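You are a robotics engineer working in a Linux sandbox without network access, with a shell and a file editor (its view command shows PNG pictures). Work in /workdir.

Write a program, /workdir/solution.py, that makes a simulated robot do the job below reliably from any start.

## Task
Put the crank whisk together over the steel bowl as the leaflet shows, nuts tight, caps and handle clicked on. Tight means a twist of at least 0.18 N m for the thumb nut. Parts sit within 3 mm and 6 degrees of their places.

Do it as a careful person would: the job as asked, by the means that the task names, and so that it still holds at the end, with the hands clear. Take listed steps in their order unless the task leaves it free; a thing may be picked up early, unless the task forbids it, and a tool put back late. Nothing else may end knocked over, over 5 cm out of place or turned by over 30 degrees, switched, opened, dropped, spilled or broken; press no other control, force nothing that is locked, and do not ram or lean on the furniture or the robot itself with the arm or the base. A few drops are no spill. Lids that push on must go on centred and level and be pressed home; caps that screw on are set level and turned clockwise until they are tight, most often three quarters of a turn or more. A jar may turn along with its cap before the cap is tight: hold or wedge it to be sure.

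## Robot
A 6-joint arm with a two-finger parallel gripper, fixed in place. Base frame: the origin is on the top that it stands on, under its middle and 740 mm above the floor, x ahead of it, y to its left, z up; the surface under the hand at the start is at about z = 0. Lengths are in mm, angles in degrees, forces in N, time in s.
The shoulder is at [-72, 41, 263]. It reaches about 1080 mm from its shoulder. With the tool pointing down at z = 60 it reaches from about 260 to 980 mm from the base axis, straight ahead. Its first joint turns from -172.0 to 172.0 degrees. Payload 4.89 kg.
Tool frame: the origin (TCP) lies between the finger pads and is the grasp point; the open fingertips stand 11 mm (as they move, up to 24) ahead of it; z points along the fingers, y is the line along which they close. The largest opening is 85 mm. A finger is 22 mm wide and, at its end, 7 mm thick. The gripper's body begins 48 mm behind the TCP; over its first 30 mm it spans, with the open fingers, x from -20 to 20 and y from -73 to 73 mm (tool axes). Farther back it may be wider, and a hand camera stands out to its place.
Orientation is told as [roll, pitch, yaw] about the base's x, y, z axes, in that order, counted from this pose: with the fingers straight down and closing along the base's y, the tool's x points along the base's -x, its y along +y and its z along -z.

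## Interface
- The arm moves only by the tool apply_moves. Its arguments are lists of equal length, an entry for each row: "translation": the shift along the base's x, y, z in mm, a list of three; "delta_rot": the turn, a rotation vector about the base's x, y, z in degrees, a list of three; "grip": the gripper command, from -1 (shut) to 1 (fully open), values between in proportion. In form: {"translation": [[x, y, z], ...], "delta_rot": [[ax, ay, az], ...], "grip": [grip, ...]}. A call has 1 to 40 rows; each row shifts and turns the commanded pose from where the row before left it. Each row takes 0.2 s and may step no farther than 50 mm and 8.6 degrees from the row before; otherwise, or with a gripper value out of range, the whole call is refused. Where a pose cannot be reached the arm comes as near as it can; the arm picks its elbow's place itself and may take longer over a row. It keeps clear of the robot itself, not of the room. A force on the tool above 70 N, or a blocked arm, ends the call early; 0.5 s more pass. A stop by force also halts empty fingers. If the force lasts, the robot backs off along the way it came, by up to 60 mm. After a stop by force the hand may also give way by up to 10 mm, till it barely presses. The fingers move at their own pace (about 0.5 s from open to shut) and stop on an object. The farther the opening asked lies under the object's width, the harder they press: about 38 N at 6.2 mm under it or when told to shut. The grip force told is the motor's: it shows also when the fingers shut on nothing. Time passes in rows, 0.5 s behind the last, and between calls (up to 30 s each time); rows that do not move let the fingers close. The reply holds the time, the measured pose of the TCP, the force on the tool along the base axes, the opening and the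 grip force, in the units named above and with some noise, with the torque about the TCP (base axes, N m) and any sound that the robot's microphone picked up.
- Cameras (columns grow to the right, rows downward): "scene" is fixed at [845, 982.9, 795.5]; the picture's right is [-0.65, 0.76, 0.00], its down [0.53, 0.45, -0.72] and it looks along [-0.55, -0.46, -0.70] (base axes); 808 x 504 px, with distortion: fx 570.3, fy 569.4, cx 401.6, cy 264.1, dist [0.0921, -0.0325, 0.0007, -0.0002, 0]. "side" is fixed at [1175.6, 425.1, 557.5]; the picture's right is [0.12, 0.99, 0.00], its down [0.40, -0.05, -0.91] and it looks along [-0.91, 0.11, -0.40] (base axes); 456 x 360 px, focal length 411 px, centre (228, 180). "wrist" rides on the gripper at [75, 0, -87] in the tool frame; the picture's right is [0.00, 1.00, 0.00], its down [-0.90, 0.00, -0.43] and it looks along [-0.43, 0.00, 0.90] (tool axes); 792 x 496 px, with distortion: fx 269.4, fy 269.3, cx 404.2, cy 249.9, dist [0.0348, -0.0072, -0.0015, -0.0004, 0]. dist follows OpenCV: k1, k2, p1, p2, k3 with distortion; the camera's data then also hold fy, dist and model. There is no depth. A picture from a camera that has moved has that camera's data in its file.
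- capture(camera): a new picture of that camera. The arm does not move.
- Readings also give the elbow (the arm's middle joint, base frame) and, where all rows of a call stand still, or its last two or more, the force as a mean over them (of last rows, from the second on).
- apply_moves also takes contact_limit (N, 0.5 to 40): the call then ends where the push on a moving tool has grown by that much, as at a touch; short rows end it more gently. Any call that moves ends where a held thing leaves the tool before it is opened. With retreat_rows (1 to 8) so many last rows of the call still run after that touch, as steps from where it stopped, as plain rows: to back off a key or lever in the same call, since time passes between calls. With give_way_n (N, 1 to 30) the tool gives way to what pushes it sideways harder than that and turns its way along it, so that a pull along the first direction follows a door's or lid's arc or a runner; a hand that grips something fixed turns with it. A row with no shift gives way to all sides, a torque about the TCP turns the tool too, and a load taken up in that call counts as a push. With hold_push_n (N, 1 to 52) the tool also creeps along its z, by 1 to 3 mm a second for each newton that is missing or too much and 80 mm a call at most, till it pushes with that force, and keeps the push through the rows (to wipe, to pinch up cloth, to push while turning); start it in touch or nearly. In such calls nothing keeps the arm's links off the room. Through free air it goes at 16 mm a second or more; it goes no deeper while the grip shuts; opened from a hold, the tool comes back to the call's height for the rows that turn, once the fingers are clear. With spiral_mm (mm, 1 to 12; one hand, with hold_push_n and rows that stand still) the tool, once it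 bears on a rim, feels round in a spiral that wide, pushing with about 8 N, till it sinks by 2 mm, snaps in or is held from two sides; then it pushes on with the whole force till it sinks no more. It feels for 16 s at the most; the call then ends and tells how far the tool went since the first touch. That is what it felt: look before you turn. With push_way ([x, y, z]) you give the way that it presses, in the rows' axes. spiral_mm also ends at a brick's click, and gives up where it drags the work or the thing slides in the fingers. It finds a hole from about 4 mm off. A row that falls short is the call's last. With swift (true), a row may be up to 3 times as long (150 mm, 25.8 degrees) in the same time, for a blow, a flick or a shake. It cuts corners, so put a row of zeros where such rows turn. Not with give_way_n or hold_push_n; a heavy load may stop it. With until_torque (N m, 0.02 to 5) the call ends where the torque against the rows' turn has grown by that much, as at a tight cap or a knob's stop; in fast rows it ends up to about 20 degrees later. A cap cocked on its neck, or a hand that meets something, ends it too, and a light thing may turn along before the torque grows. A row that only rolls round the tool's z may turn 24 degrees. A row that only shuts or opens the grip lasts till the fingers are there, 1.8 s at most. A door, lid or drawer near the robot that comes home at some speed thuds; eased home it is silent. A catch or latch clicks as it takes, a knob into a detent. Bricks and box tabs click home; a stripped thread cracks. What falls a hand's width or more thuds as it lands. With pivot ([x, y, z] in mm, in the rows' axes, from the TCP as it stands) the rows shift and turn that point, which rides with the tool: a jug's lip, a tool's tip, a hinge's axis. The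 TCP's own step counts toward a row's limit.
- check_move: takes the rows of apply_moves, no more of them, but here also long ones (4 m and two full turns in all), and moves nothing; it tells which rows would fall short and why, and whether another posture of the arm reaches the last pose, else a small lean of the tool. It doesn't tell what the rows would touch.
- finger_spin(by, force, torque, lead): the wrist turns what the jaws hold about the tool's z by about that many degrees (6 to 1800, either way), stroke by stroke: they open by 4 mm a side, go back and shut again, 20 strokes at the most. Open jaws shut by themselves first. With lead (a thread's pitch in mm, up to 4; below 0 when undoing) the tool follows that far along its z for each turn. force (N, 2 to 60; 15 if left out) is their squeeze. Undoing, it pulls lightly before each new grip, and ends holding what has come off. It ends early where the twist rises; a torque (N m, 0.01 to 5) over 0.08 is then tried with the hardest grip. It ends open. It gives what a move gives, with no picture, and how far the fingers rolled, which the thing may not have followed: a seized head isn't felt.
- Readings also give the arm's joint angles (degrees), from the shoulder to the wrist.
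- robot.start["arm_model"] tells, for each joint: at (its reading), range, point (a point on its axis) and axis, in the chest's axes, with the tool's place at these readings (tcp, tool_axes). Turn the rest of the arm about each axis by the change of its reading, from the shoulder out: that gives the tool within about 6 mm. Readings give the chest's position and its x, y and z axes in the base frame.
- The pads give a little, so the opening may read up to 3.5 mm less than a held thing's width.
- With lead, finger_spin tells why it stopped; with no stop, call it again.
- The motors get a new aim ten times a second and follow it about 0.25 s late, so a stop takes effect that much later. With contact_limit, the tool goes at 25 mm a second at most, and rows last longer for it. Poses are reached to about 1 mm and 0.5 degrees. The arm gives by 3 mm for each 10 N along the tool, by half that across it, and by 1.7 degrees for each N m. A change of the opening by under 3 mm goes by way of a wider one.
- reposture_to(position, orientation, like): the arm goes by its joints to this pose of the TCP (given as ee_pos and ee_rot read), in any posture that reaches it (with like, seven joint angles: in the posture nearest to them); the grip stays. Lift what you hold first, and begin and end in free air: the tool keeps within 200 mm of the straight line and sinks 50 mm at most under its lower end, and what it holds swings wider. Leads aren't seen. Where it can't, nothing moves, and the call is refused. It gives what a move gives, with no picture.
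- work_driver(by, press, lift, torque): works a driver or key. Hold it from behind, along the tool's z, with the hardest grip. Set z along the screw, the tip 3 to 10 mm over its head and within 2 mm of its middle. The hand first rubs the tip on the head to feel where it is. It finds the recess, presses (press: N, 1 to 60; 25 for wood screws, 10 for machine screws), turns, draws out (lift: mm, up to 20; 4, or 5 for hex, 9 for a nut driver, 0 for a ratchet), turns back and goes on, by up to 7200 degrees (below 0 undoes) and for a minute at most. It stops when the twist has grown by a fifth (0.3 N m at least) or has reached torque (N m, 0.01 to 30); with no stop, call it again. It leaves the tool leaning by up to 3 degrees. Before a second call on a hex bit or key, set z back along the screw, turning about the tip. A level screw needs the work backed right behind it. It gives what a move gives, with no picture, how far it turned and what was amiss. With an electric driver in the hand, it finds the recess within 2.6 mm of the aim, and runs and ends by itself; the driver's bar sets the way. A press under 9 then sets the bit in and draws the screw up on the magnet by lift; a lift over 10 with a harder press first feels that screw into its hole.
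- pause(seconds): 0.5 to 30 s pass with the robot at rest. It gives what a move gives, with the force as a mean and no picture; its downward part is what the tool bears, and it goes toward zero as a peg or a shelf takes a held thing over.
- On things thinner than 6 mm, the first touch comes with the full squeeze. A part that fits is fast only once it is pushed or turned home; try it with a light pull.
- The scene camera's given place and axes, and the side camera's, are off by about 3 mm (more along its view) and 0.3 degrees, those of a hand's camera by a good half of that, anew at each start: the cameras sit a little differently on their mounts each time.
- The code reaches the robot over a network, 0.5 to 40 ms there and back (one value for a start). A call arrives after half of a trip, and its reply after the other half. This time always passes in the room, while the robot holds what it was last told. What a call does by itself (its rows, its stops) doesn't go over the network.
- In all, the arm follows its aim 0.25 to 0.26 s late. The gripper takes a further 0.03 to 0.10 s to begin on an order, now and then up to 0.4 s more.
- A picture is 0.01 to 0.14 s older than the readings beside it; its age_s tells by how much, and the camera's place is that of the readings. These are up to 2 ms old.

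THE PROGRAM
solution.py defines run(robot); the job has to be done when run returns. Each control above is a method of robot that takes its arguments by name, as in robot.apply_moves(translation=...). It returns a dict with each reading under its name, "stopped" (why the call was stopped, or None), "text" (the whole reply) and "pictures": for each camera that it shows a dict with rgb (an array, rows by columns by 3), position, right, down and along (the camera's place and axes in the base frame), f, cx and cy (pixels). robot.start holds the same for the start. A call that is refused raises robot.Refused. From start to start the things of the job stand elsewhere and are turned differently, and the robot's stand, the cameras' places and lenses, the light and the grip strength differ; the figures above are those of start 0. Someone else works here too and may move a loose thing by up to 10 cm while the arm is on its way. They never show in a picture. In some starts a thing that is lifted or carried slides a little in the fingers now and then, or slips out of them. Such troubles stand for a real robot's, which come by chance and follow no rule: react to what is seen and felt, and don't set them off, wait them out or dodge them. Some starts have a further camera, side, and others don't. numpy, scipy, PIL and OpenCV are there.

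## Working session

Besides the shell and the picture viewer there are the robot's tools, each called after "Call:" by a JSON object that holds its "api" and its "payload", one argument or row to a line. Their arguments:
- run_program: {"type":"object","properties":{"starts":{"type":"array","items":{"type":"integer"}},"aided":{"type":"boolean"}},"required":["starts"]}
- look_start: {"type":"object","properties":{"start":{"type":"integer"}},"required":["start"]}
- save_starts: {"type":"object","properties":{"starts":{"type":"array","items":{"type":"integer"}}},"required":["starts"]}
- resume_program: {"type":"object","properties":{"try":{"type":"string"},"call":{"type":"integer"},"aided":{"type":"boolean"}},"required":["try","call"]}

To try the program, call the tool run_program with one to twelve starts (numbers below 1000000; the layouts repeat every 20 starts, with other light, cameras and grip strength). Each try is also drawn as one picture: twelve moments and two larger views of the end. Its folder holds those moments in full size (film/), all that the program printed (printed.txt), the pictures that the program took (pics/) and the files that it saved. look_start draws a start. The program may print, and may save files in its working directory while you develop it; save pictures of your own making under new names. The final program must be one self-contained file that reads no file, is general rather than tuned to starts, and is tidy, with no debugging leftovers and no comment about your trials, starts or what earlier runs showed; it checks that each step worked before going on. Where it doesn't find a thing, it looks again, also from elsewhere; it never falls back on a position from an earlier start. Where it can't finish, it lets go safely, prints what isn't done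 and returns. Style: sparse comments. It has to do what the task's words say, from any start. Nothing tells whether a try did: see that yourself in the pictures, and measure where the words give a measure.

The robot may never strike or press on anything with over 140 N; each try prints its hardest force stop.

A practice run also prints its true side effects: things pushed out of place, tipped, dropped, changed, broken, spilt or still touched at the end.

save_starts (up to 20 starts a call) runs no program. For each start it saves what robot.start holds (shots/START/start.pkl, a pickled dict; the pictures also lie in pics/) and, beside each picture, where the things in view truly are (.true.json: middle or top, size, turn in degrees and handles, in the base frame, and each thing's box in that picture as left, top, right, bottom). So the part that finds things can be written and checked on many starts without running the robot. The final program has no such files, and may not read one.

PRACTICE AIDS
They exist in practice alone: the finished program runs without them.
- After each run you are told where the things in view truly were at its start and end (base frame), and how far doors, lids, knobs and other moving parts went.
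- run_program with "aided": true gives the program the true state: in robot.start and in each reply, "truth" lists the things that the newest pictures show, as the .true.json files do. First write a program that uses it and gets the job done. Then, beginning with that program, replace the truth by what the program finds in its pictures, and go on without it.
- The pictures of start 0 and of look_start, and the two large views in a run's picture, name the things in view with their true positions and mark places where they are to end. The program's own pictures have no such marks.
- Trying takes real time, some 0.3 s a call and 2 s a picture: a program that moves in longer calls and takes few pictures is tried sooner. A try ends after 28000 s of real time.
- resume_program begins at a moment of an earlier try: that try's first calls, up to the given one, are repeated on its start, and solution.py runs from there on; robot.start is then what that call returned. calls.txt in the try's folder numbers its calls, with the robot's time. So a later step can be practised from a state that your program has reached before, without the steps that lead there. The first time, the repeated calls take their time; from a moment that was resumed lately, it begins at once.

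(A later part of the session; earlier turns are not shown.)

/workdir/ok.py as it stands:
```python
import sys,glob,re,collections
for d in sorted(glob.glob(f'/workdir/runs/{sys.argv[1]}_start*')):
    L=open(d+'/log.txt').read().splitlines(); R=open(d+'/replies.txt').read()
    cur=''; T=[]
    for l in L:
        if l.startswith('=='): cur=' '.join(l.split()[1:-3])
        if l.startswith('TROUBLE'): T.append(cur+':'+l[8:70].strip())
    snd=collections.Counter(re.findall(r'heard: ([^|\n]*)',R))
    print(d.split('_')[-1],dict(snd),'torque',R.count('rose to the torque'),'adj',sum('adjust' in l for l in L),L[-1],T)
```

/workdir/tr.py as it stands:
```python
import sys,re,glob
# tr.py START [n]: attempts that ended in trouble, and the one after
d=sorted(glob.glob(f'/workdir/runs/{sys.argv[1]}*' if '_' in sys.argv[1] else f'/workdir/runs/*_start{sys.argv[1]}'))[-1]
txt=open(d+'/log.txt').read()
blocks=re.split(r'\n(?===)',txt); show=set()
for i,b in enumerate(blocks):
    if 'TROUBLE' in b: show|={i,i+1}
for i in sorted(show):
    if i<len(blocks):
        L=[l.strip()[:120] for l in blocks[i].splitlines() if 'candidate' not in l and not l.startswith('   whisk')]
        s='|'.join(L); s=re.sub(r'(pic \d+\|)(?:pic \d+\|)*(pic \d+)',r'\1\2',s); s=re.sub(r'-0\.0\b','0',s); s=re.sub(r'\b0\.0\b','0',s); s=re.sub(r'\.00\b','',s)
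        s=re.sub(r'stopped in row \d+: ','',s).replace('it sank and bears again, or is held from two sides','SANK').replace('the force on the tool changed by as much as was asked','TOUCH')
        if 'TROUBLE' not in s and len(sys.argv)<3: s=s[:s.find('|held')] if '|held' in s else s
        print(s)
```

```bash
cd /workdir; python3 ok.py 031; cat runs/031_start42/log.txt | grep -v "^   pic" | tail -90 | cut -c1-200
```

```text
start40 {'snap': 4} torque 2 adj 5 END 1409.60 223.48 305 MB []
start41 {'snap': 4} torque 2 adj 5 END 1822.40 252.85 294 MB ['nut:the nut slipped out of the fingers', 'whisk:the whisk slipped out of the fingers', 'whisk:the arm stopped on its way (stopped in row 3: the held thing l', 'cap:the cap slipped out of the fingers', 'cap:it is not where it was', 'cap:the cap slipped out of the fingers', 'cap:the cap slipped out of the fingers', 'crank:the crank slipped out of the fingers']
start42 {} torque 0 adj 1 END 371.60 77.30 301 MB ['bowl:the bowl slipped out of the fingers', 'bowl:the arm stopped on its way (stopped in row 2: the held thing l', 'bowl:no way to take it', 'bowl:no way to take it', 'bowl:no way to take it', 'bowl:no way to take it', 'bowl:no way to take it', 'bowl:no way to take it', 'bowl:no way to take it', 'bowl:no way to take it', 'bowl:no way to take it', 'bowl:no way to take it']
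start43 {'snap': 4} torque 2 adj 5 END 1233.50 160.88 304 MB []
start44 {'snap': 4} torque 2 adj 6 END 2329.60 518.90 301 MB ['ring:it is caught', 'bowl:the grasp missed', 'whisk:the whisk slipped out of the fingers', 'whisk:the arm stopped on its way (stopped in row 1: the held thing l', 'cap:the grasp missed', 'cap:the grasp missed', 'cap:the grasp missed', 'cap:the grasp missed', 'cap:the cap slipped out of the fingers', 'cap:it is not where it was', 'cap:no way there', 'blue cap:it is not where it was', 'blue cap:it does not go in', 'blue cap:the blue cap slipped out of the fingers']
start45 {'snap': 4} torque 2 adj 4 END 1238.30 144.26 284 MB ['bridge:it is not where it was']
start46 {'snap ': 1, 'snap': 3} torque 2 adj 6 END 2309.00 351.99 304 MB ['cap:it is not where it was', 'cap:it does not go in', 'cap:it is not where it was', 'cap:no way to take it', 'cap:it is not where it was']
start47 {'snap': 4} torque 2 adj 5 END 1351.20 170.34 301 MB []
start48 {'snap': 4} torque 2 adj 5 END 1262.50 152.14 298 MB []
start49 {'snap': 4} torque 2 adj 5 END 1288.70 146.05 297 MB []
   at [1.7 -1.4 32.3] [4.0 -0.5 6.2]
   ! call 55 stopped in row 5: it sank and bears again, or is held from two sides
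   felt [2.2 -0.5 25.3] [0.8 -1.7 -1.1]
   at [3.3 -0.8 21.1] [4.3 1.6 4.1]
   at [3.6 -0.5 19.2] [3.2 0.6 3.9]
   ! call 58 stopped in row 5: it sank and bears again, or is held from two sides
   felt [5.3 -1.0 15.1] [-0.1 -0.2 1.8]
   at [6.1 -0.8 13.5] [2.2 0.6 3.8]
   ! call 60 stopped in row 5: it sank and bears again, or is held from two sides
   felt [5.0 5.7 8.1] [-0.4 0.0 1.4]
   at [5.5 5.9 7.6] [0.1 0.6 4.3]
   ! call 62 stopped in row 5: it sank and bears again, or is held from two sides
TROUBLE the bowl slipped out of the fingers 
== bowl 1 246.60 48.32
   ! call 63 stopped in row 2: the held thing left the tool
TROUBLE the arm stopped on its way (stopped in row 2: the held thing left the tool; the commanded pose is now the measured one) 
== bowl 2 247.30 48.33
   way -3.74
  measure bowl [0.0 0.0 9.3] [0.0 0.0 0.0] 0.16 3
  gone ()
  candidate bowl [384.3 -96.4 18.0] 0.00 0.49 0.27
  candidate bowl [384.3 -96.4 18.0] 0.00 0.49 0.27
  gone ()
  candidate bowl [382.8 -96.1 18.0] 0.00 0.46 0.33
  candidate bowl [343.8 -190.9 18.0] 0.00 0.24 0.11
  candidate bowl [382.8 -96.1 18.0] 0.00 0.46 0.33
  candidate bowl [343.8 -190.9 18.0] 0.00 0.24 0.11
TROUBLE no way to take it 
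== bowl 3 279.80 54.34
  gone ()
  candidate bowl [384.2 -96.9 18.0] 0.00 0.47 0.31
  candidate bowl [384.2 -96.9 18.0] 0.00 0.47 0.31
TROUBLE no way to take it 
== bowl 4 291.20 56.65
  gone ()
  candidate bowl [384.1 -95.9 18.0] 0.00 0.48 0.29
  candidate bowl [384.1 -95.9 18.0] 0.00 0.48 0.29
TROUBLE no way to take it 
== bowl 5 300.40 58.95
  gone ()
  candidate bowl [383.8 -96.3 18.0] 0.00 0.44 0.31
  candidate bowl [331.6 -190.4 18.0] 0.00 0.24 0.11
  candidate bowl [383.8 -96.3 18.0] 0.00 0.44 0.31
  candidate bowl [331.6 -190.4 18.0] 0.00 0.24 0.11
TROUBLE no way to take it 
== bowl 6 310.30 62.04
  gone ()
  candidate bowl [384.6 -95.8 18.0] 0.00 0.46 0.30
  candidate bowl [384.6 -95.8 18.0] 0.00 0.46 0.30
TROUBLE no way to take it 
== bowl 7 322.20 64.37
  gone ()
  candidate bowl [380.1 -100.3 18.0] 0.00 0.48 0.24
  candidate bowl [380.1 -100.3 18.0] 0.00 0.48 0.24
TROUBLE no way to take it 
== bowl 8 331.20 66.82
  gone ()
  candidate bowl [381.9 -96.4 18.0] 0.00 0.46 0.29
  candidate bowl [333.6 -188.8 18.0] 0.00 0.24 0.11
  candidate bowl [381.9 -96.4 18.0] 0.00 0.46 0.29
  candidate bowl [333.6 -188.8 18.0] 0.00 0.24 0.11
TROUBLE no way to take it 
== bowl 9 341.20 69.57
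  gone ()
  candidate bowl [384.0 -95.9 18.0] 0.00 0.48 0.30
  candidate bowl [384.0 -95.9 18.0] 0.00 0.48 0.30
TROUBLE no way to take it 
== bowl 10 352.70 71.92
  gone ()
  candidate bowl [383.9 -96.7 18.0] 0.00 0.48 0.28
  candidate bowl [383.9 -96.7 18.0] 0.00 0.48 0.28
TROUBLE no way to take it 
== bowl 11 361.80 74.29
  gone ()
  candidate bowl [381.6 -95.6 18.0] 0.00 0.47 0.26
  candidate bowl [343.4 -191.2 18.0] 0.00 0.23 0.12
  candidate bowl [381.6 -95.6 18.0] 0.00 0.47 0.26
  candidate bowl [343.4 -191.2 18.0] 0.00 0.23 0.12
TROUBLE no way to take it 
STOPPED Traceback (most recent call last):
  File "solution.py", line 2151, in run
    job.assemble()
    ~~~~~~~~~~~~^^
  File "solution.py", line 1721, in assemble
    bowl = self.install("bowl", stand, recess)
  File "solution.py", line 1758, in install
    raise Trouble(f"the {kind} could not be built in: {reason}")
<run_path>.Trouble: the bowl could not be built in: no way to take it

END 371.60 77.30 301 MB
```

View /workdir/runs/031_start42/film.png

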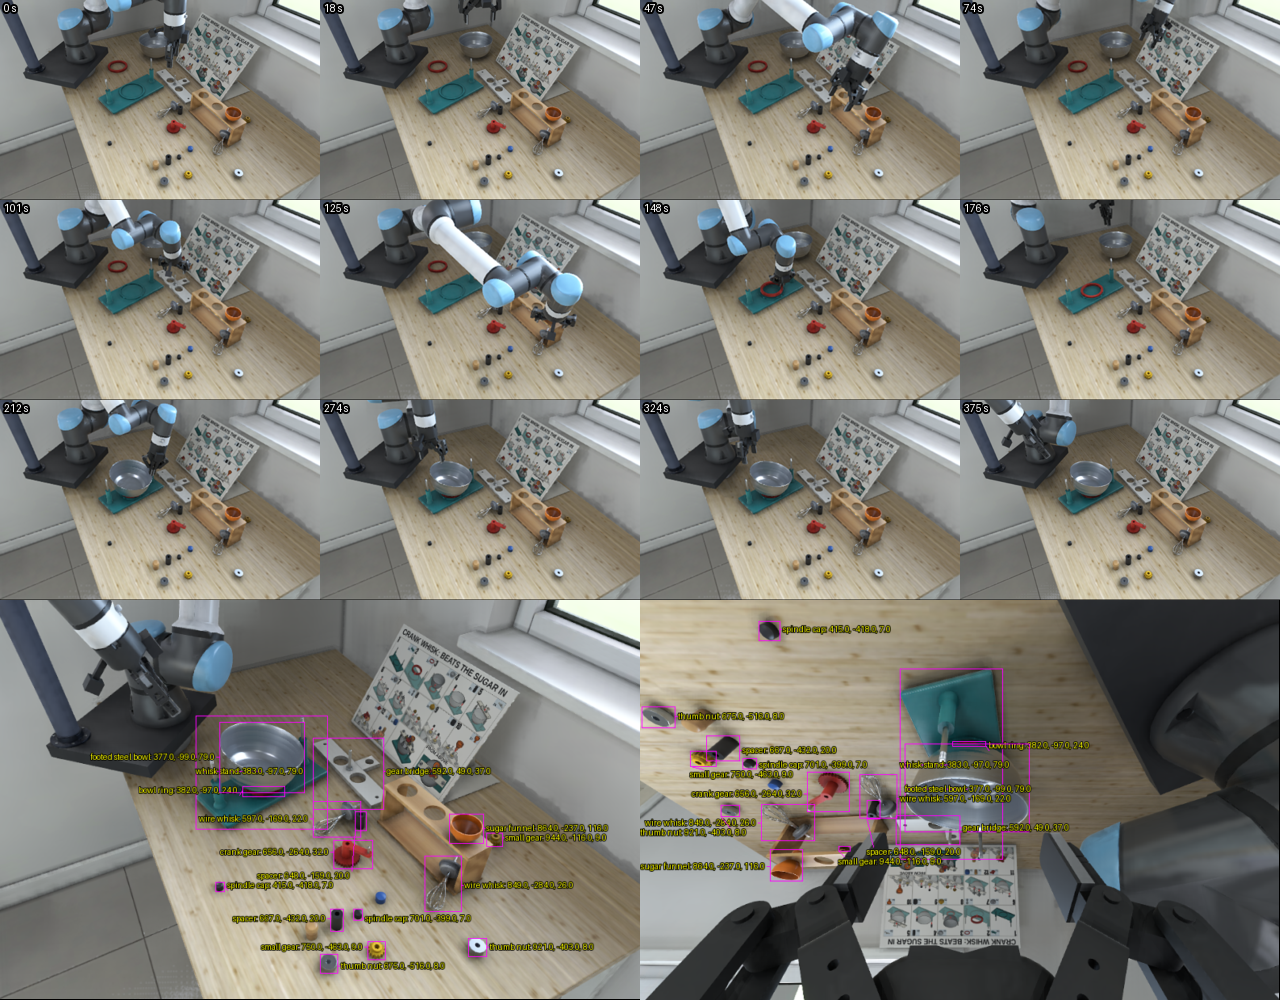

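```bash
cd /workdir && grep -n "" runs/031_start42/log.txt | sed -n '/== bowl 0/,/== bowl 3/p' | cut -c1-200 | head -70; cat ev.py; python3 ev.py 42 44 66 2>&1 | cut -c1-260
```

```text
72:== bowl 0 168.60 46.32
73:  plan bowl 0.00 12.00 2 38 1.22 ([0.0 0.0 40.0])
74:   pic 29
75:  confirm [382.2 300.1 0.0] [0.9 -2.6 0.0] 0.88
76:  width 4.00 2
77:   pic 30
78:   held [0.0 0.0 -0.0] 0.10
79:   pic 31
80:  in hand -2.62 0.24
81:   ! call 53 stopped in row 4: the force on the tool changed by as much as was asked
82:   at [1.7 -1.4 32.3] [4.0 -0.5 6.2]
83:   ! call 55 stopped in row 5: it sank and bears again, or is held from two sides
84:   felt [2.2 -0.5 25.3] [0.8 -1.7 -1.1]
85:   at [3.3 -0.8 21.1] [4.3 1.6 4.1]
86:   at [3.6 -0.5 19.2] [3.2 0.6 3.9]
87:   ! call 58 stopped in row 5: it sank and bears again, or is held from two sides
88:   felt [5.3 -1.0 15.1] [-0.1 -0.2 1.8]
89:   at [6.1 -0.8 13.5] [2.2 0.6 3.8]
90:   ! call 60 stopped in row 5: it sank and bears again, or is held from two sides
91:   felt [5.0 5.7 8.1] [-0.4 0.0 1.4]
92:   at [5.5 5.9 7.6] [0.1 0.6 4.3]
93:   ! call 62 stopped in row 5: it sank and bears again, or is held from two sides
94:TROUBLE the bowl slipped out of the fingers 
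95:== bowl 1 246.60 48.32
96:   ! call 63 stopped in row 2: the held thing left the tool
97:TROUBLE the arm stopped on its way (stopped in row 2: the held thing left the tool; the commanded pose is now the measured one) 
98:== bowl 2 247.30 48.33
99:   way -3.74
100:   pic 32
101:   pic 33
102:   pic 34
103:  measure bowl [0.0 0.0 9.3] [0.0 0.0 0.0] 0.16 3
104:   pic 35
105:   pic 36
106:   pic 37
107:  gone ()
108:  candidate bowl [384.3 -96.4 18.0] 0.00 0.49 0.27
109:  candidate bowl [384.3 -96.4 18.0] 0.00 0.49 0.27
110:   pic 38
111:   pic 39
112:   pic 40
113:  gone ()
114:  candidate bowl [382.8 -96.1 18.0] 0.00 0.46 0.33
115:  candidate bowl [343.8 -190.9 18.0] 0.00 0.24 0.11
116:  candidate bowl [382.8 -96.1 18.0] 0.00 0.46 0.33
117:  candidate bowl [343.8 -190.9 18.0] 0.00 0.24 0.11
118:TROUBLE no way to take it 
119:== bowl 3 279.80 54.34
import sys,re,glob
def rows(d):
    out={}
    for l in open(d+'/replies.txt'):
        n=int(l.split()[0]); g=lambda k:(re.search(k+r': (\[[^\]]*\]|[-\d.]+)',l) or [0,''])[1]
        extra=[p.strip()[:70] for p in l.split('|') if p.strip().startswith(('stopped','heard'))]
        out[n]=f"{n} t{g('time_s')} {g('ee_pos')} f{g(' force')} w{g('grip_width')} {' '.join(extra)}".replace(', ',' ')
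    return out
if __name__=='__main__':
    if sys.argv[2]=='lost':
        for d in sorted(glob.glob(f'runs/{sys.argv[1]}_*')):
            R=rows(d)
            for n,l in R.items():
                if 'left the tool' in l or 'thud' in l: print(d[5:],'\n   ',R[n-1],'\n   ',l)
    else:
        R=rows(sorted(glob.glob(f'runs/{sys.argv[1]}' if '_' in sys.argv[1] else f'runs/*_start{sys.argv[1]}'))[-1])
        for n in range(int(sys.argv[2]),int(sys.argv[3])+1): print(R[n])
44 t176.8 [302.2 379.4 166.5] f[0.0 -0.1 -0.1] w38.4 
45 t180.5 [311.8 371.4 106.9] f[1.0 1.1 2.4] w40.2 
46 t181.4 [313.7 370.1 103.0] f[0.0 2.0 3.3] w40.2 
47 t182.1 [312.1 370.4 102.5] f[-0.5 1.7 2.7] w39.7 
48 t182.8 [311.7 368.8 101.4] f[-0.2 -0.9 0.2] w38.9 
49 t183.5 [312.7 369.8 102.8] f[-0.5 -0.7 0.1] w38.9 
50 t184.8 [312.5 369.7 103.6] f[-0.5 0.0 1.4] w4.0 
51 t187.6 [312.2 369.7 142.6] f[-0.7 0.8 -2.3] w3.7 
52 t194.9 [472.6 -51.8 160.7] f[4.6 2.9 7.8] w3.2 
53 t196.4 [472.6 -52.7 154.9] f[1.0 -0.7 0.4] w3.2 stopped in row 4: the force on the tool changed by as much as was aske
54 t199.9 [472.2 -51.5 153.7] f[4.0 -0.5 6.2] w3.2 
55 t204.0 [474.9 -52.5 145.6] f[0.8 -1.7 -1.1] w2.8 stopped in row 5: it sank and bears again or is held from two sides; 
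56 t206.9 [476.1 -52.9 141.4] f[4.3 1.6 4.1] w2.8 
57 t209.7 [476.3 -52.5 139.5] f[3.2 0.6 3.9] w3.1 
58 t212.4 [478.9 -52.1 134.2] f[-0.1 -0.2 1.8] w3.1 stopped in row 5: it sank and bears again or is held from two sides; 
59 t214.7 [479.5 -51.8 132.8] f[2.2 0.6 3.8] w3.1 
60 t230.7 [480.8 -48.2 126.5] f[-0.4 0.0 1.4] w3.1 stopped in row 5: it sank and bears again or is held from two sides; 
61 t232.4 [481.3 -48.0 126.0] f[0.1 0.6 4.3] w3.1 
62 t246.6 [483.1 -41.6 119.9] f[-0.7 0.0 2.1] w0.0 stopped in row 5: it sank and bears again or is held from two sides; 
63 t247.3 [483.3 -41.6 120.6] f[0.2 -0.6 2.1] w0.0 stopped in row 2: the held thing left the tool; the commanded pose is 
64 t250.8 [384.0 -119.1 224.4] f[-0.5 0.4 -0.2] w0.0 
65 t252.1 [384.0 -119.2 224.4] f[-0.3 0.9 0.3] w84.7 
66 t257.8 [385.8 -124.6 222.7] f[-0.3 -0.1 -0.4] w84.7 
```

```bash
cd /workdir && cat rv.py; cat lg.sh; for s in 44 46; do echo; python3 tr.py $s | cut -c1-220 | head -120; done
```

```text
from dev import *
import dev,json
dev.log=lambda *a:None
def pic(d,n,mount=None):
    p=pickle.load(open(f'{d}/p{n:03d}.pkl','rb')); v=View.__new__(View)
    v.rgb=cv2.imdecode(p['png'],1); v.focal,v.centre,v.dist,v.width=p['focal'],p['centre'],p['dist'],p['width']; v.tool=Pose(*p['tool']); v.mount=mount or Pose(*p['mount']); v.labels=None
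    v.truth=p.get('truth'); v.time=p.get('time'); v.state=p['state']; v.things=[Thing(k,Pose(a,R)) for k,a,R,h in p['state']['things']]; v.hosts=[h for *_,h in p['state']['things']]
    if p['state']['tint'] is not None: label_colours(v,p['state']['tint'])
    return v
def draw(v,kinds=None,scale=1.0,crop=None):
    im=cv2.resize(v.rgb[...,::-1].copy(),None,fx=scale,fy=scale,interpolation=cv2.INTER_CUBIC if scale>1 else cv2.INTER_AREA)
    for t in v.things:
        if len(t.shape.edges) and (kinds is None or t.kind in kinds):
            for q in Trace(v,t.shape,t.pose,[s for o in v.things if o is not t for s in o.cover],1,True).pixel: cv2.circle(im,tuple(np.rint(((q+.5)*scale-.5)*8).astype(int).tolist()),5,(255,0,255),-1,cv2.LINE_AA,3)
    if crop: im=im[int(crop[1]*scale):int(crop[3]*scale),int(crop[0]*scale):int(crop[2]*scale)]
    return im
def rundir(s): return sorted(glob.glob(f'/workdir/runs/{s}*' if '_' in s else f'/workdir/runs/*_start{s}'))[-1]
if __name__=='__main__':
    # rv.py start cols scale crop n n n
    d=rundir(sys.argv[1]); crop=None if sys.argv[4]=='-' else list(map(int,sys.argv[4].split(','))); ims=[]
    for n in sys.argv[5:]:
        im=draw(pic(d,int(n)),None,float(sys.argv[3]),crop).copy(); cv2.putText(im,n,(3,16),0,.6,(0,255,0),2); ims.append(im)
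    sheet(ims,int(sys.argv[2]))
#!/bin/bash
# lg.sh START [from-regex] [lines]
d=$(ls -d runs/*_start$1 2>/dev/null | tail -1); [[ $1 == *_* ]] && d=runs/$1
grep -v "candidate\|   seen" $d/log.txt | sed 's/stopped in row [0-9]*: //; s/it sank and bears again, or is held from two sides/SANK/' | cut -c1-130 | awk -v r="${2:-.}" '$0~r{f=1} f' | head -${3:-60} | tr '\n' '|' | sed 's/| */|/g; s/|==/\n==/g; s/-0\.0\b/0/g; s/\b0\.0\b/0/g; s/\.00\b//g'; echo

== ring 0 125.20 41.96|plan ring 0 0 12 30 5.20 ([0 0 40.0])|pic 23|confirm [278.6 97.6 0] [-0.2 0 0] 0.75|width 12.10 12|pic 24|held [0.4 0 0] 0.48|! call 28 TOUCH|! call 29 TOUCH|TROUBLE it is caught
== ring 1 152.30 49.25|plan ring 0.10 0 12 30 5.30 ([0 0 40.0])|pic 25|confirm [279.3 97.9 -0.1] [0.2 0.2 0] 0.59|width 11.80 12|pic 26
== bowl 0 193.80 60.37|plan bowl 0 12 2 38 1.18 ([0 0 40.0])|pic 32|confirm [338.1 369.9 0] [4.0 -3.4 0] 0.72|width 0.20 2|TROUBLE the grasp missed
== bowl 1 208 60.92|pic 33|pic 35|gone ()|plan bowl 0 12 2 38 1.16 ([0 0 40.0])|pic 36|confirm [401.4 371.1 0] [1.6 -0.4 0] 0.88|width 4 2|pic 37
== whisk 0 841.60 89.08|plan whisk 85 90 9 27 6.04 ([0 0 70.0])|pic 73|confirm [930.0 -46.0 24.6] [0.7 0.2 0] 0.46|width 8.60 9|pic 74|held [-0.4 0 0] 0.40|TROUBLE the whisk slipped out of the fingers
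== whisk 1 857.90 91.59|! call 229 the held thing left the tool|TROUBLE the arm stopped on its way (the held thing left the tool; the commanded pose is now the measur
== whisk 2 858.60 91.59|pic 75|pic 77|gone ()|plan whisk 85 90 9 27 5.67 ([0 0 70.0])|pic 78|confirm [927.7 -63.7 24.6] [0.2 -0.3 0] 0.51|width 8.90 9|pic 79
== cap 0 1106.90 160.18|plan cap 0 0 16 34 7.48 ([69.3 -40.0 4.0] [69.3 -40.0 70.0])|pic 104|confirm [731.5 -321.4 0] [0 0 0] 0|width 20.80 16|TROUBLE the grasp missed
== cap 1 1147.40 195.37|pic 105|pic 107|gone ()|pic 108|pic 110|examine cap ((0 0.74) (180 0.74) (90 0.73) (90 0.72) (90 0.67))|plan cap 0 8 16 34 8.32 ([0 -80.0 4.0] [0 -80.0 70.0])|pic 111|confirm [728.2 -322.3 0] [0 0
== cap 2 1210.70 248.57|pic 112|pic 114|gone ()|pic 115|pic 117|examine cap ((90 0.59) (180 0.59) (0 0.59) (90 0.57) (90 0.55))|askew 2.16 [-0.1 1.0 0.7] 0.70|plan cap 0 0 16 34 9.04 ([0 -80.0 4.0] [0 -80.0 70.0])|pic 11
== cap 3 1273.90 300.91|pic 119|pic 121|gone ()|pic 122|pic 124|examine cap ((0 0.72) (180 0.72) (90 0.59) (90 0.50) (90 0.48))|plan cap 0 0 16 34 7.69 ([-69.3 40.0 4.0] [-69.3 40.0 70.0])|pic 125|confirm [725.3 -319.7 0
== cap 4 1337.50 340.60|pic 126|pic 128|gone ()|pic 129|pic 131|examine cap ((90 0.66) (90 0.61) (180 0.58) (0 0.58) (90 0.54))|plan crank 0 0 21.50 39.50 1.11 ([0 0 40.0])|pic 132|confirm [632.0 -376.3 0] [0.9 0.6 0] 0.
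== cap 5 1437.70 384.12|pic 138|pic 140|gone ()|pic 141|pic 143|examine cap ((180 0.97) (0 0.97) (90 0.53) (90 0.42) (90 0.42))|plan cap 180 135 16 34 17.27 ([0 0 40.0])|pic 144|confirm [424.2 -339.1 12.2] [0 -0.5 0] 0.8
== cap 6 1569.90 413.03|plan cap 90 45 16 34 17.11 ([0 0 40.0])|pic 163|confirm [338.6 -404.4 7.7] [0.1 -0.1 0] 0.95|width 15.40 16|pic 164|held [0.8 0 0.8] 0.43|pic 165|in hand -1.25 0.68|pic 166|pic 168|examine cap ((9
== cap 7 1626.40 426.57|plan cap 101.56 101.56 16 34 13.08 ([0 0 40.0])|pic 169|confirm [396.6 -390.1 9.8] [0.2 -0.2 0] 0.43|width 15.60 16|pic 170
== blue cap 0 1897.90 467.80|plan blue cap 0 0 21 39 1.64 ([0 0 40.0])|pic 206|confirm [729.9 -319.6 0] [0 0 0] 0.07|pic 207|pic 209|gone ()|TROUBLE it is not where it was
== blue cap 1 1910.40 469.66|plan blue cap 0 0 21 39 1.64 ([0 0 40.0])|pic 210|confirm [562.4 -455.2 0] [2.6 -0.6 0] 0.45|width 23.40 21|pic 211|held [-2.3 0 0] 0.22|pic 212|in hand 1.18 0.17|at [1.0 0 10.0] [1.2 1.0 7.2
== blue cap 2 1998.10 473.23|pic 219|pic 221|measure bridge [0.2 0.1 0] [0 0 0.1] 0.52 3|plan blue cap 0 0 21 39 1.65 ([0 0 40.0])|pic 222|confirm [577.7 -340.1 0] [0 -0.1 0] 0.48|width 23.20 21|pic 223|held [0.8 0 0] 0.
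== blue cap 3 2024.10 475.27|pic 224|pic 226|gone ()|pic 227|pic 229|examine blue cap ((90 0.42) (90 0.40) (90 0.40) (90 0.38) (90 0.37))|askew 78.70 [-0.6 0.3 -1.9] 0.46|plan blue cap 90 60 21 39 16.27 ([0 0 40.0])|pic 

== cap 0 1230.40 164.14|plan cap 90 90 16 34 13.38 ([0 0 40.0])|pic 111|confirm [477.0 57.6 7.7] [0 0 0] 0.04|pic 112|pic 114|gone ()|pic 115|pic 116|examine cap ((0 0.34) (180 0.34) (90 0.33) (90 0.33) (90 0.32))|askew 
== cap 1 1265.60 184.79|pic 117|pic 120|gone ()|pic 121|pic 123|way None|pic 124|pic 131|examine cap ((180 0.97) (0 0.97) (90 0.43) (90 0.39) (90 0.39))|plan cap 180 150 16 34 16.49 ([0 0 40.0])|pic 132|confirm [767.8 -4
== cap 2 1530.60 230.12|pic 155|pic 157|measure whisk [-0.9 1.9 0] [0 0 0] 0.59 3|plan cap 180 150 16 34 16.48 ([0 0 40.0])|pic 158|confirm [493.0 -429.4 12.2] [2.1 -2.1 0] 0.96|width 15.80 16|pic 159|held [-1.8 0 1.0] 0
== cap 3 1606.10 243.84|plan cap 90 60 16 34 16.38 ([0 0 40.0])|pic 171|confirm [417.6 -422.9 7.7] [0.5 0.1 0] 0.97|width 14.90 16|pic 172|held [-1.4 0 0.8] 0.84|pic 173|in hand -0.14 0.73|pic 174|pic 176|examine cap ((9
== cap 4 1890.10 297.69|plan cap 90 60 16 34 16.72 ([0 0 40.0])|pic 213|confirm [413.7 -450.6 7.7] [-0.6 -0.3 0] 0.97|width 16 16|pic 214|held [-3.1 0 1.8] 0.64|pic 215|in hand -2.01 0.73|pic 216|pic 218|examine cap ((90
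== cap 5 2001.20 314.96|plan cap 100.82 62.82 16 34 17.69 ([0 0 40.0])|pic 232|confirm [307.7 -433.9 9.7] [0 0.9 0] 0.77|width 15.80 16|pic 233
```

```bash
cd /workdir && python3 rv.py 42 2 0.9 - 29 30 31 33 && cp v/a.png v/b.png && grep -n "in hand\|held " runs/03[01]*/log.txt | grep -A0 "" | awk -F: '{print $1}' | uniq | head -0; for d in runs/03[01]_*; do echo -n "$d: "; grep -v "pic\|candidate" $d/log.txt | sed -n '/== bowl 0/,/== spacer 0/p' | grep "in hand\|   at\|felt\|width" | head -9 | tr '\n' '|' | sed 's/  */ /g' | cut -c1-260; echo; done
```

```text
runs/030_start20:  width 5.20 2| in hand 2.40 0.46| at [-0.5 -0.3 2.1] [-1.0 0.8 2.2]| at [-0.6 -0.7 2.1] [-1.7 1.8 3.8]|

runs/030_start24:  width 2.60 2| in hand 2.82 0.71| at [-0.2 -0.8 7.7] [2.3 0.3 -0.5]| at [0.1 -0.7 5.7] [2.3 0.4 0.7]| felt [-1.1 2.9 1.1] [1.3 -0.2 3.0]| at [-2.6 3.3 1.1] [2.1 -1.0 4.2]|

runs/030_start27:  width 4.10 2| in hand 3.55 0.70| at [0.7 -0.2 8.8] [2.0 0.7 1.6]| at [0.4 -0.6 7.0] [2.8 -0.1 1.8]| felt [0.6 -1.4 3.4] [0.5 0.1 -0.6]| at [1.4 -0.9 3.3] [1.8 0.9 3.9]|

runs/030_start30:  width 3.60 2| in hand 0.26 0.71| at [1.1 0.0 0.1] [-0.3 -0.2 -0.4]| at [1.3 0.1 -0.4] [0.3 2.4 4.0]|

runs/030_start31:  width 4.50 2| in hand 2.56 0.41| at [0.6 -0.1 0.1] [-0.3 0.8 -1.4]| at [0.7 -0.5 -0.5] [2.3 1.4 5.6]|

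runs/030_start32:  width 4.70 2| in hand 2.18 0.57| at [0.1 -0.4 6.5] [0.1 1.9 1.3]| at [-0.2 -0.7 5.2] [1.4 4.2 1.9]| felt [-0.3 -1.1 0.7] [4.4 2.5 4.8]| at [-0.4 -1.1 0.7] [3.8 2.4 4.5]|

runs/030_start34:  width 4.50 2| in hand 3.14 0.66| at [1.3 0.3 9.2] [1.4 2.1 1.4]| at [1.6 0.3 8.3] [1.5 2.7 1.0]| felt [-0.3 2.6 2.0] [-0.2 0.6 1.0]| at [-0.3 2.9 1.9] [-0.4 0.7 2.7]|

runs/030_start35:  width 4.10 2| in hand 2.47 0.45| at [0.3 0.7 1.6] [0.4 0.7 2.5]| at [0.6 0.7 1.3] [2.1 -0.3 3.0]|

runs/030_start36:  width 4.80 2| in hand 2.65 0.81| at [-0.2 0.2 7.4] [-1.5 1.8 0.6]| at [0.5 0.2 5.6] [-3.9 0.6 1.6]| felt [-2.6 -2.3 0.6] [1.1 0.9 3.2]| at [-2.5 -1.7 0.7] [-0.2 0.0 4.1]|

runs/030_start39:  width 2.90 2| in hand 0.95 0.39| at [-1.4 0.3 9.5] [1.0 1.5 2.4]| at [-1.4 0.2 8.6] [1.5 1.2 2.6]| felt [4.1 -1.4 4.9] [1.3 -1.2 -0.8]| at [4.1 -1.1 3.8] [2.7 2.4 1.6]|

runs/031_start40:  width 4.70 2| in hand 3.44 0.50| at [0.3 -0.1 7.3] [-1.4 1.9 0.5]| at [0.8 0.1 5.5] [-2.5 2.9 2.2]| felt [1.3 0.9 2.6] [-2.0 -0.9 3.7]| at [1.4 0.9 2.6] [-1.4 0.1 2.9]|

runs/031_start41:  width 4.60 2| in hand 2.32 0.71| at [-0.1 0.2 5.2] [0.2 0.4 -2.7]| at [0.0 0.7 1.5] [-0.9 2.1 3.2]| at [0.2 0.4 1.7] [-1.2 0.8 2.7]|

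runs/031_start42:  width 4.00 2| in hand -2.62 0.24| at [1.7 -1.4 32.3] [4.0 -0.5 6.2]| felt [2.2 -0.5 25.3] [0.8 -1.7 -1.1]| at [3.3 -0.8 21.1] [4.3 1.6 4.1]| at [3.6 -0.5 19.2] [3.2 0.6 3.9]| felt [5.3 -1.0 15.1] [-0.1 -0.2 1.8]| at [6.1 -0.8 13.5] [2.2 0.6 3.8]| felt [5.0 5.

runs/031_start43:  width 4.80 2| in hand 2.62 0.71| at [-0.2 -1.2 7.1] [0.6 0.2 -0.6]| at [-0.9 -0.1 2.3] [0.0 -0.1 -1.4]| at [-0.6 -0.5 2.3] [0.1 1.2 2.4]|

runs/031_start44:  width 0.20 2| width 4.00 2| in hand 0.84 0.35| at [0.3 -0.4 6.8] [0.6 1.5 -0.1]| at [0.7 -0.2 1.9] [2.4 1.0 2.0]| at [0.5 -0.1 1.7] [2.0 2.3 5.4]|

runs/031_start45:  width 2.70 2| in hand 5.38 0.52| at [1.4 0.4 3.1] [1.2 1.2 4.2]| at [1.4 0.4 3.0] [0.7 1.8 2.6]|

runs/031_start46:  width 2.80 2| in hand 4.84 0.62| at [-0.0 0.1 2.4] [0.2 2.4 4.1]| at [-0.1 -0.1 2.5] [-0.1 1.8 3.2]|

runs/031_start47:  width 4.00 2| in hand 2.94 0.47| at [1.4 -1.0 7.7] [2.7 1.4 2.2]| at [0.8 -1.2 6.3] [1.8 1.4 1.5]| felt [1.5 -1.2 3.3] [-0.3 -0.8 -1.4]| at [2.2 -1.5 3.1] [1.1 0.9 3.2]|

runs/031_start48:  width 4.10 2| in hand 4.17 0.42| at [0.4 -0.1 5.5] [-0.8 0.4 -0.3]| at [0.3 -0.4 4.0] [-1.5 0.6 0.2]|

runs/031_start49:  width 3.20 2| in hand 0.95 0.65| at [-0.3 0.5 0.6] [-0.4 -0.4 -2.3]| at [0.4 1.0 -0.5] [1.9 2.0 5.0]|
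```

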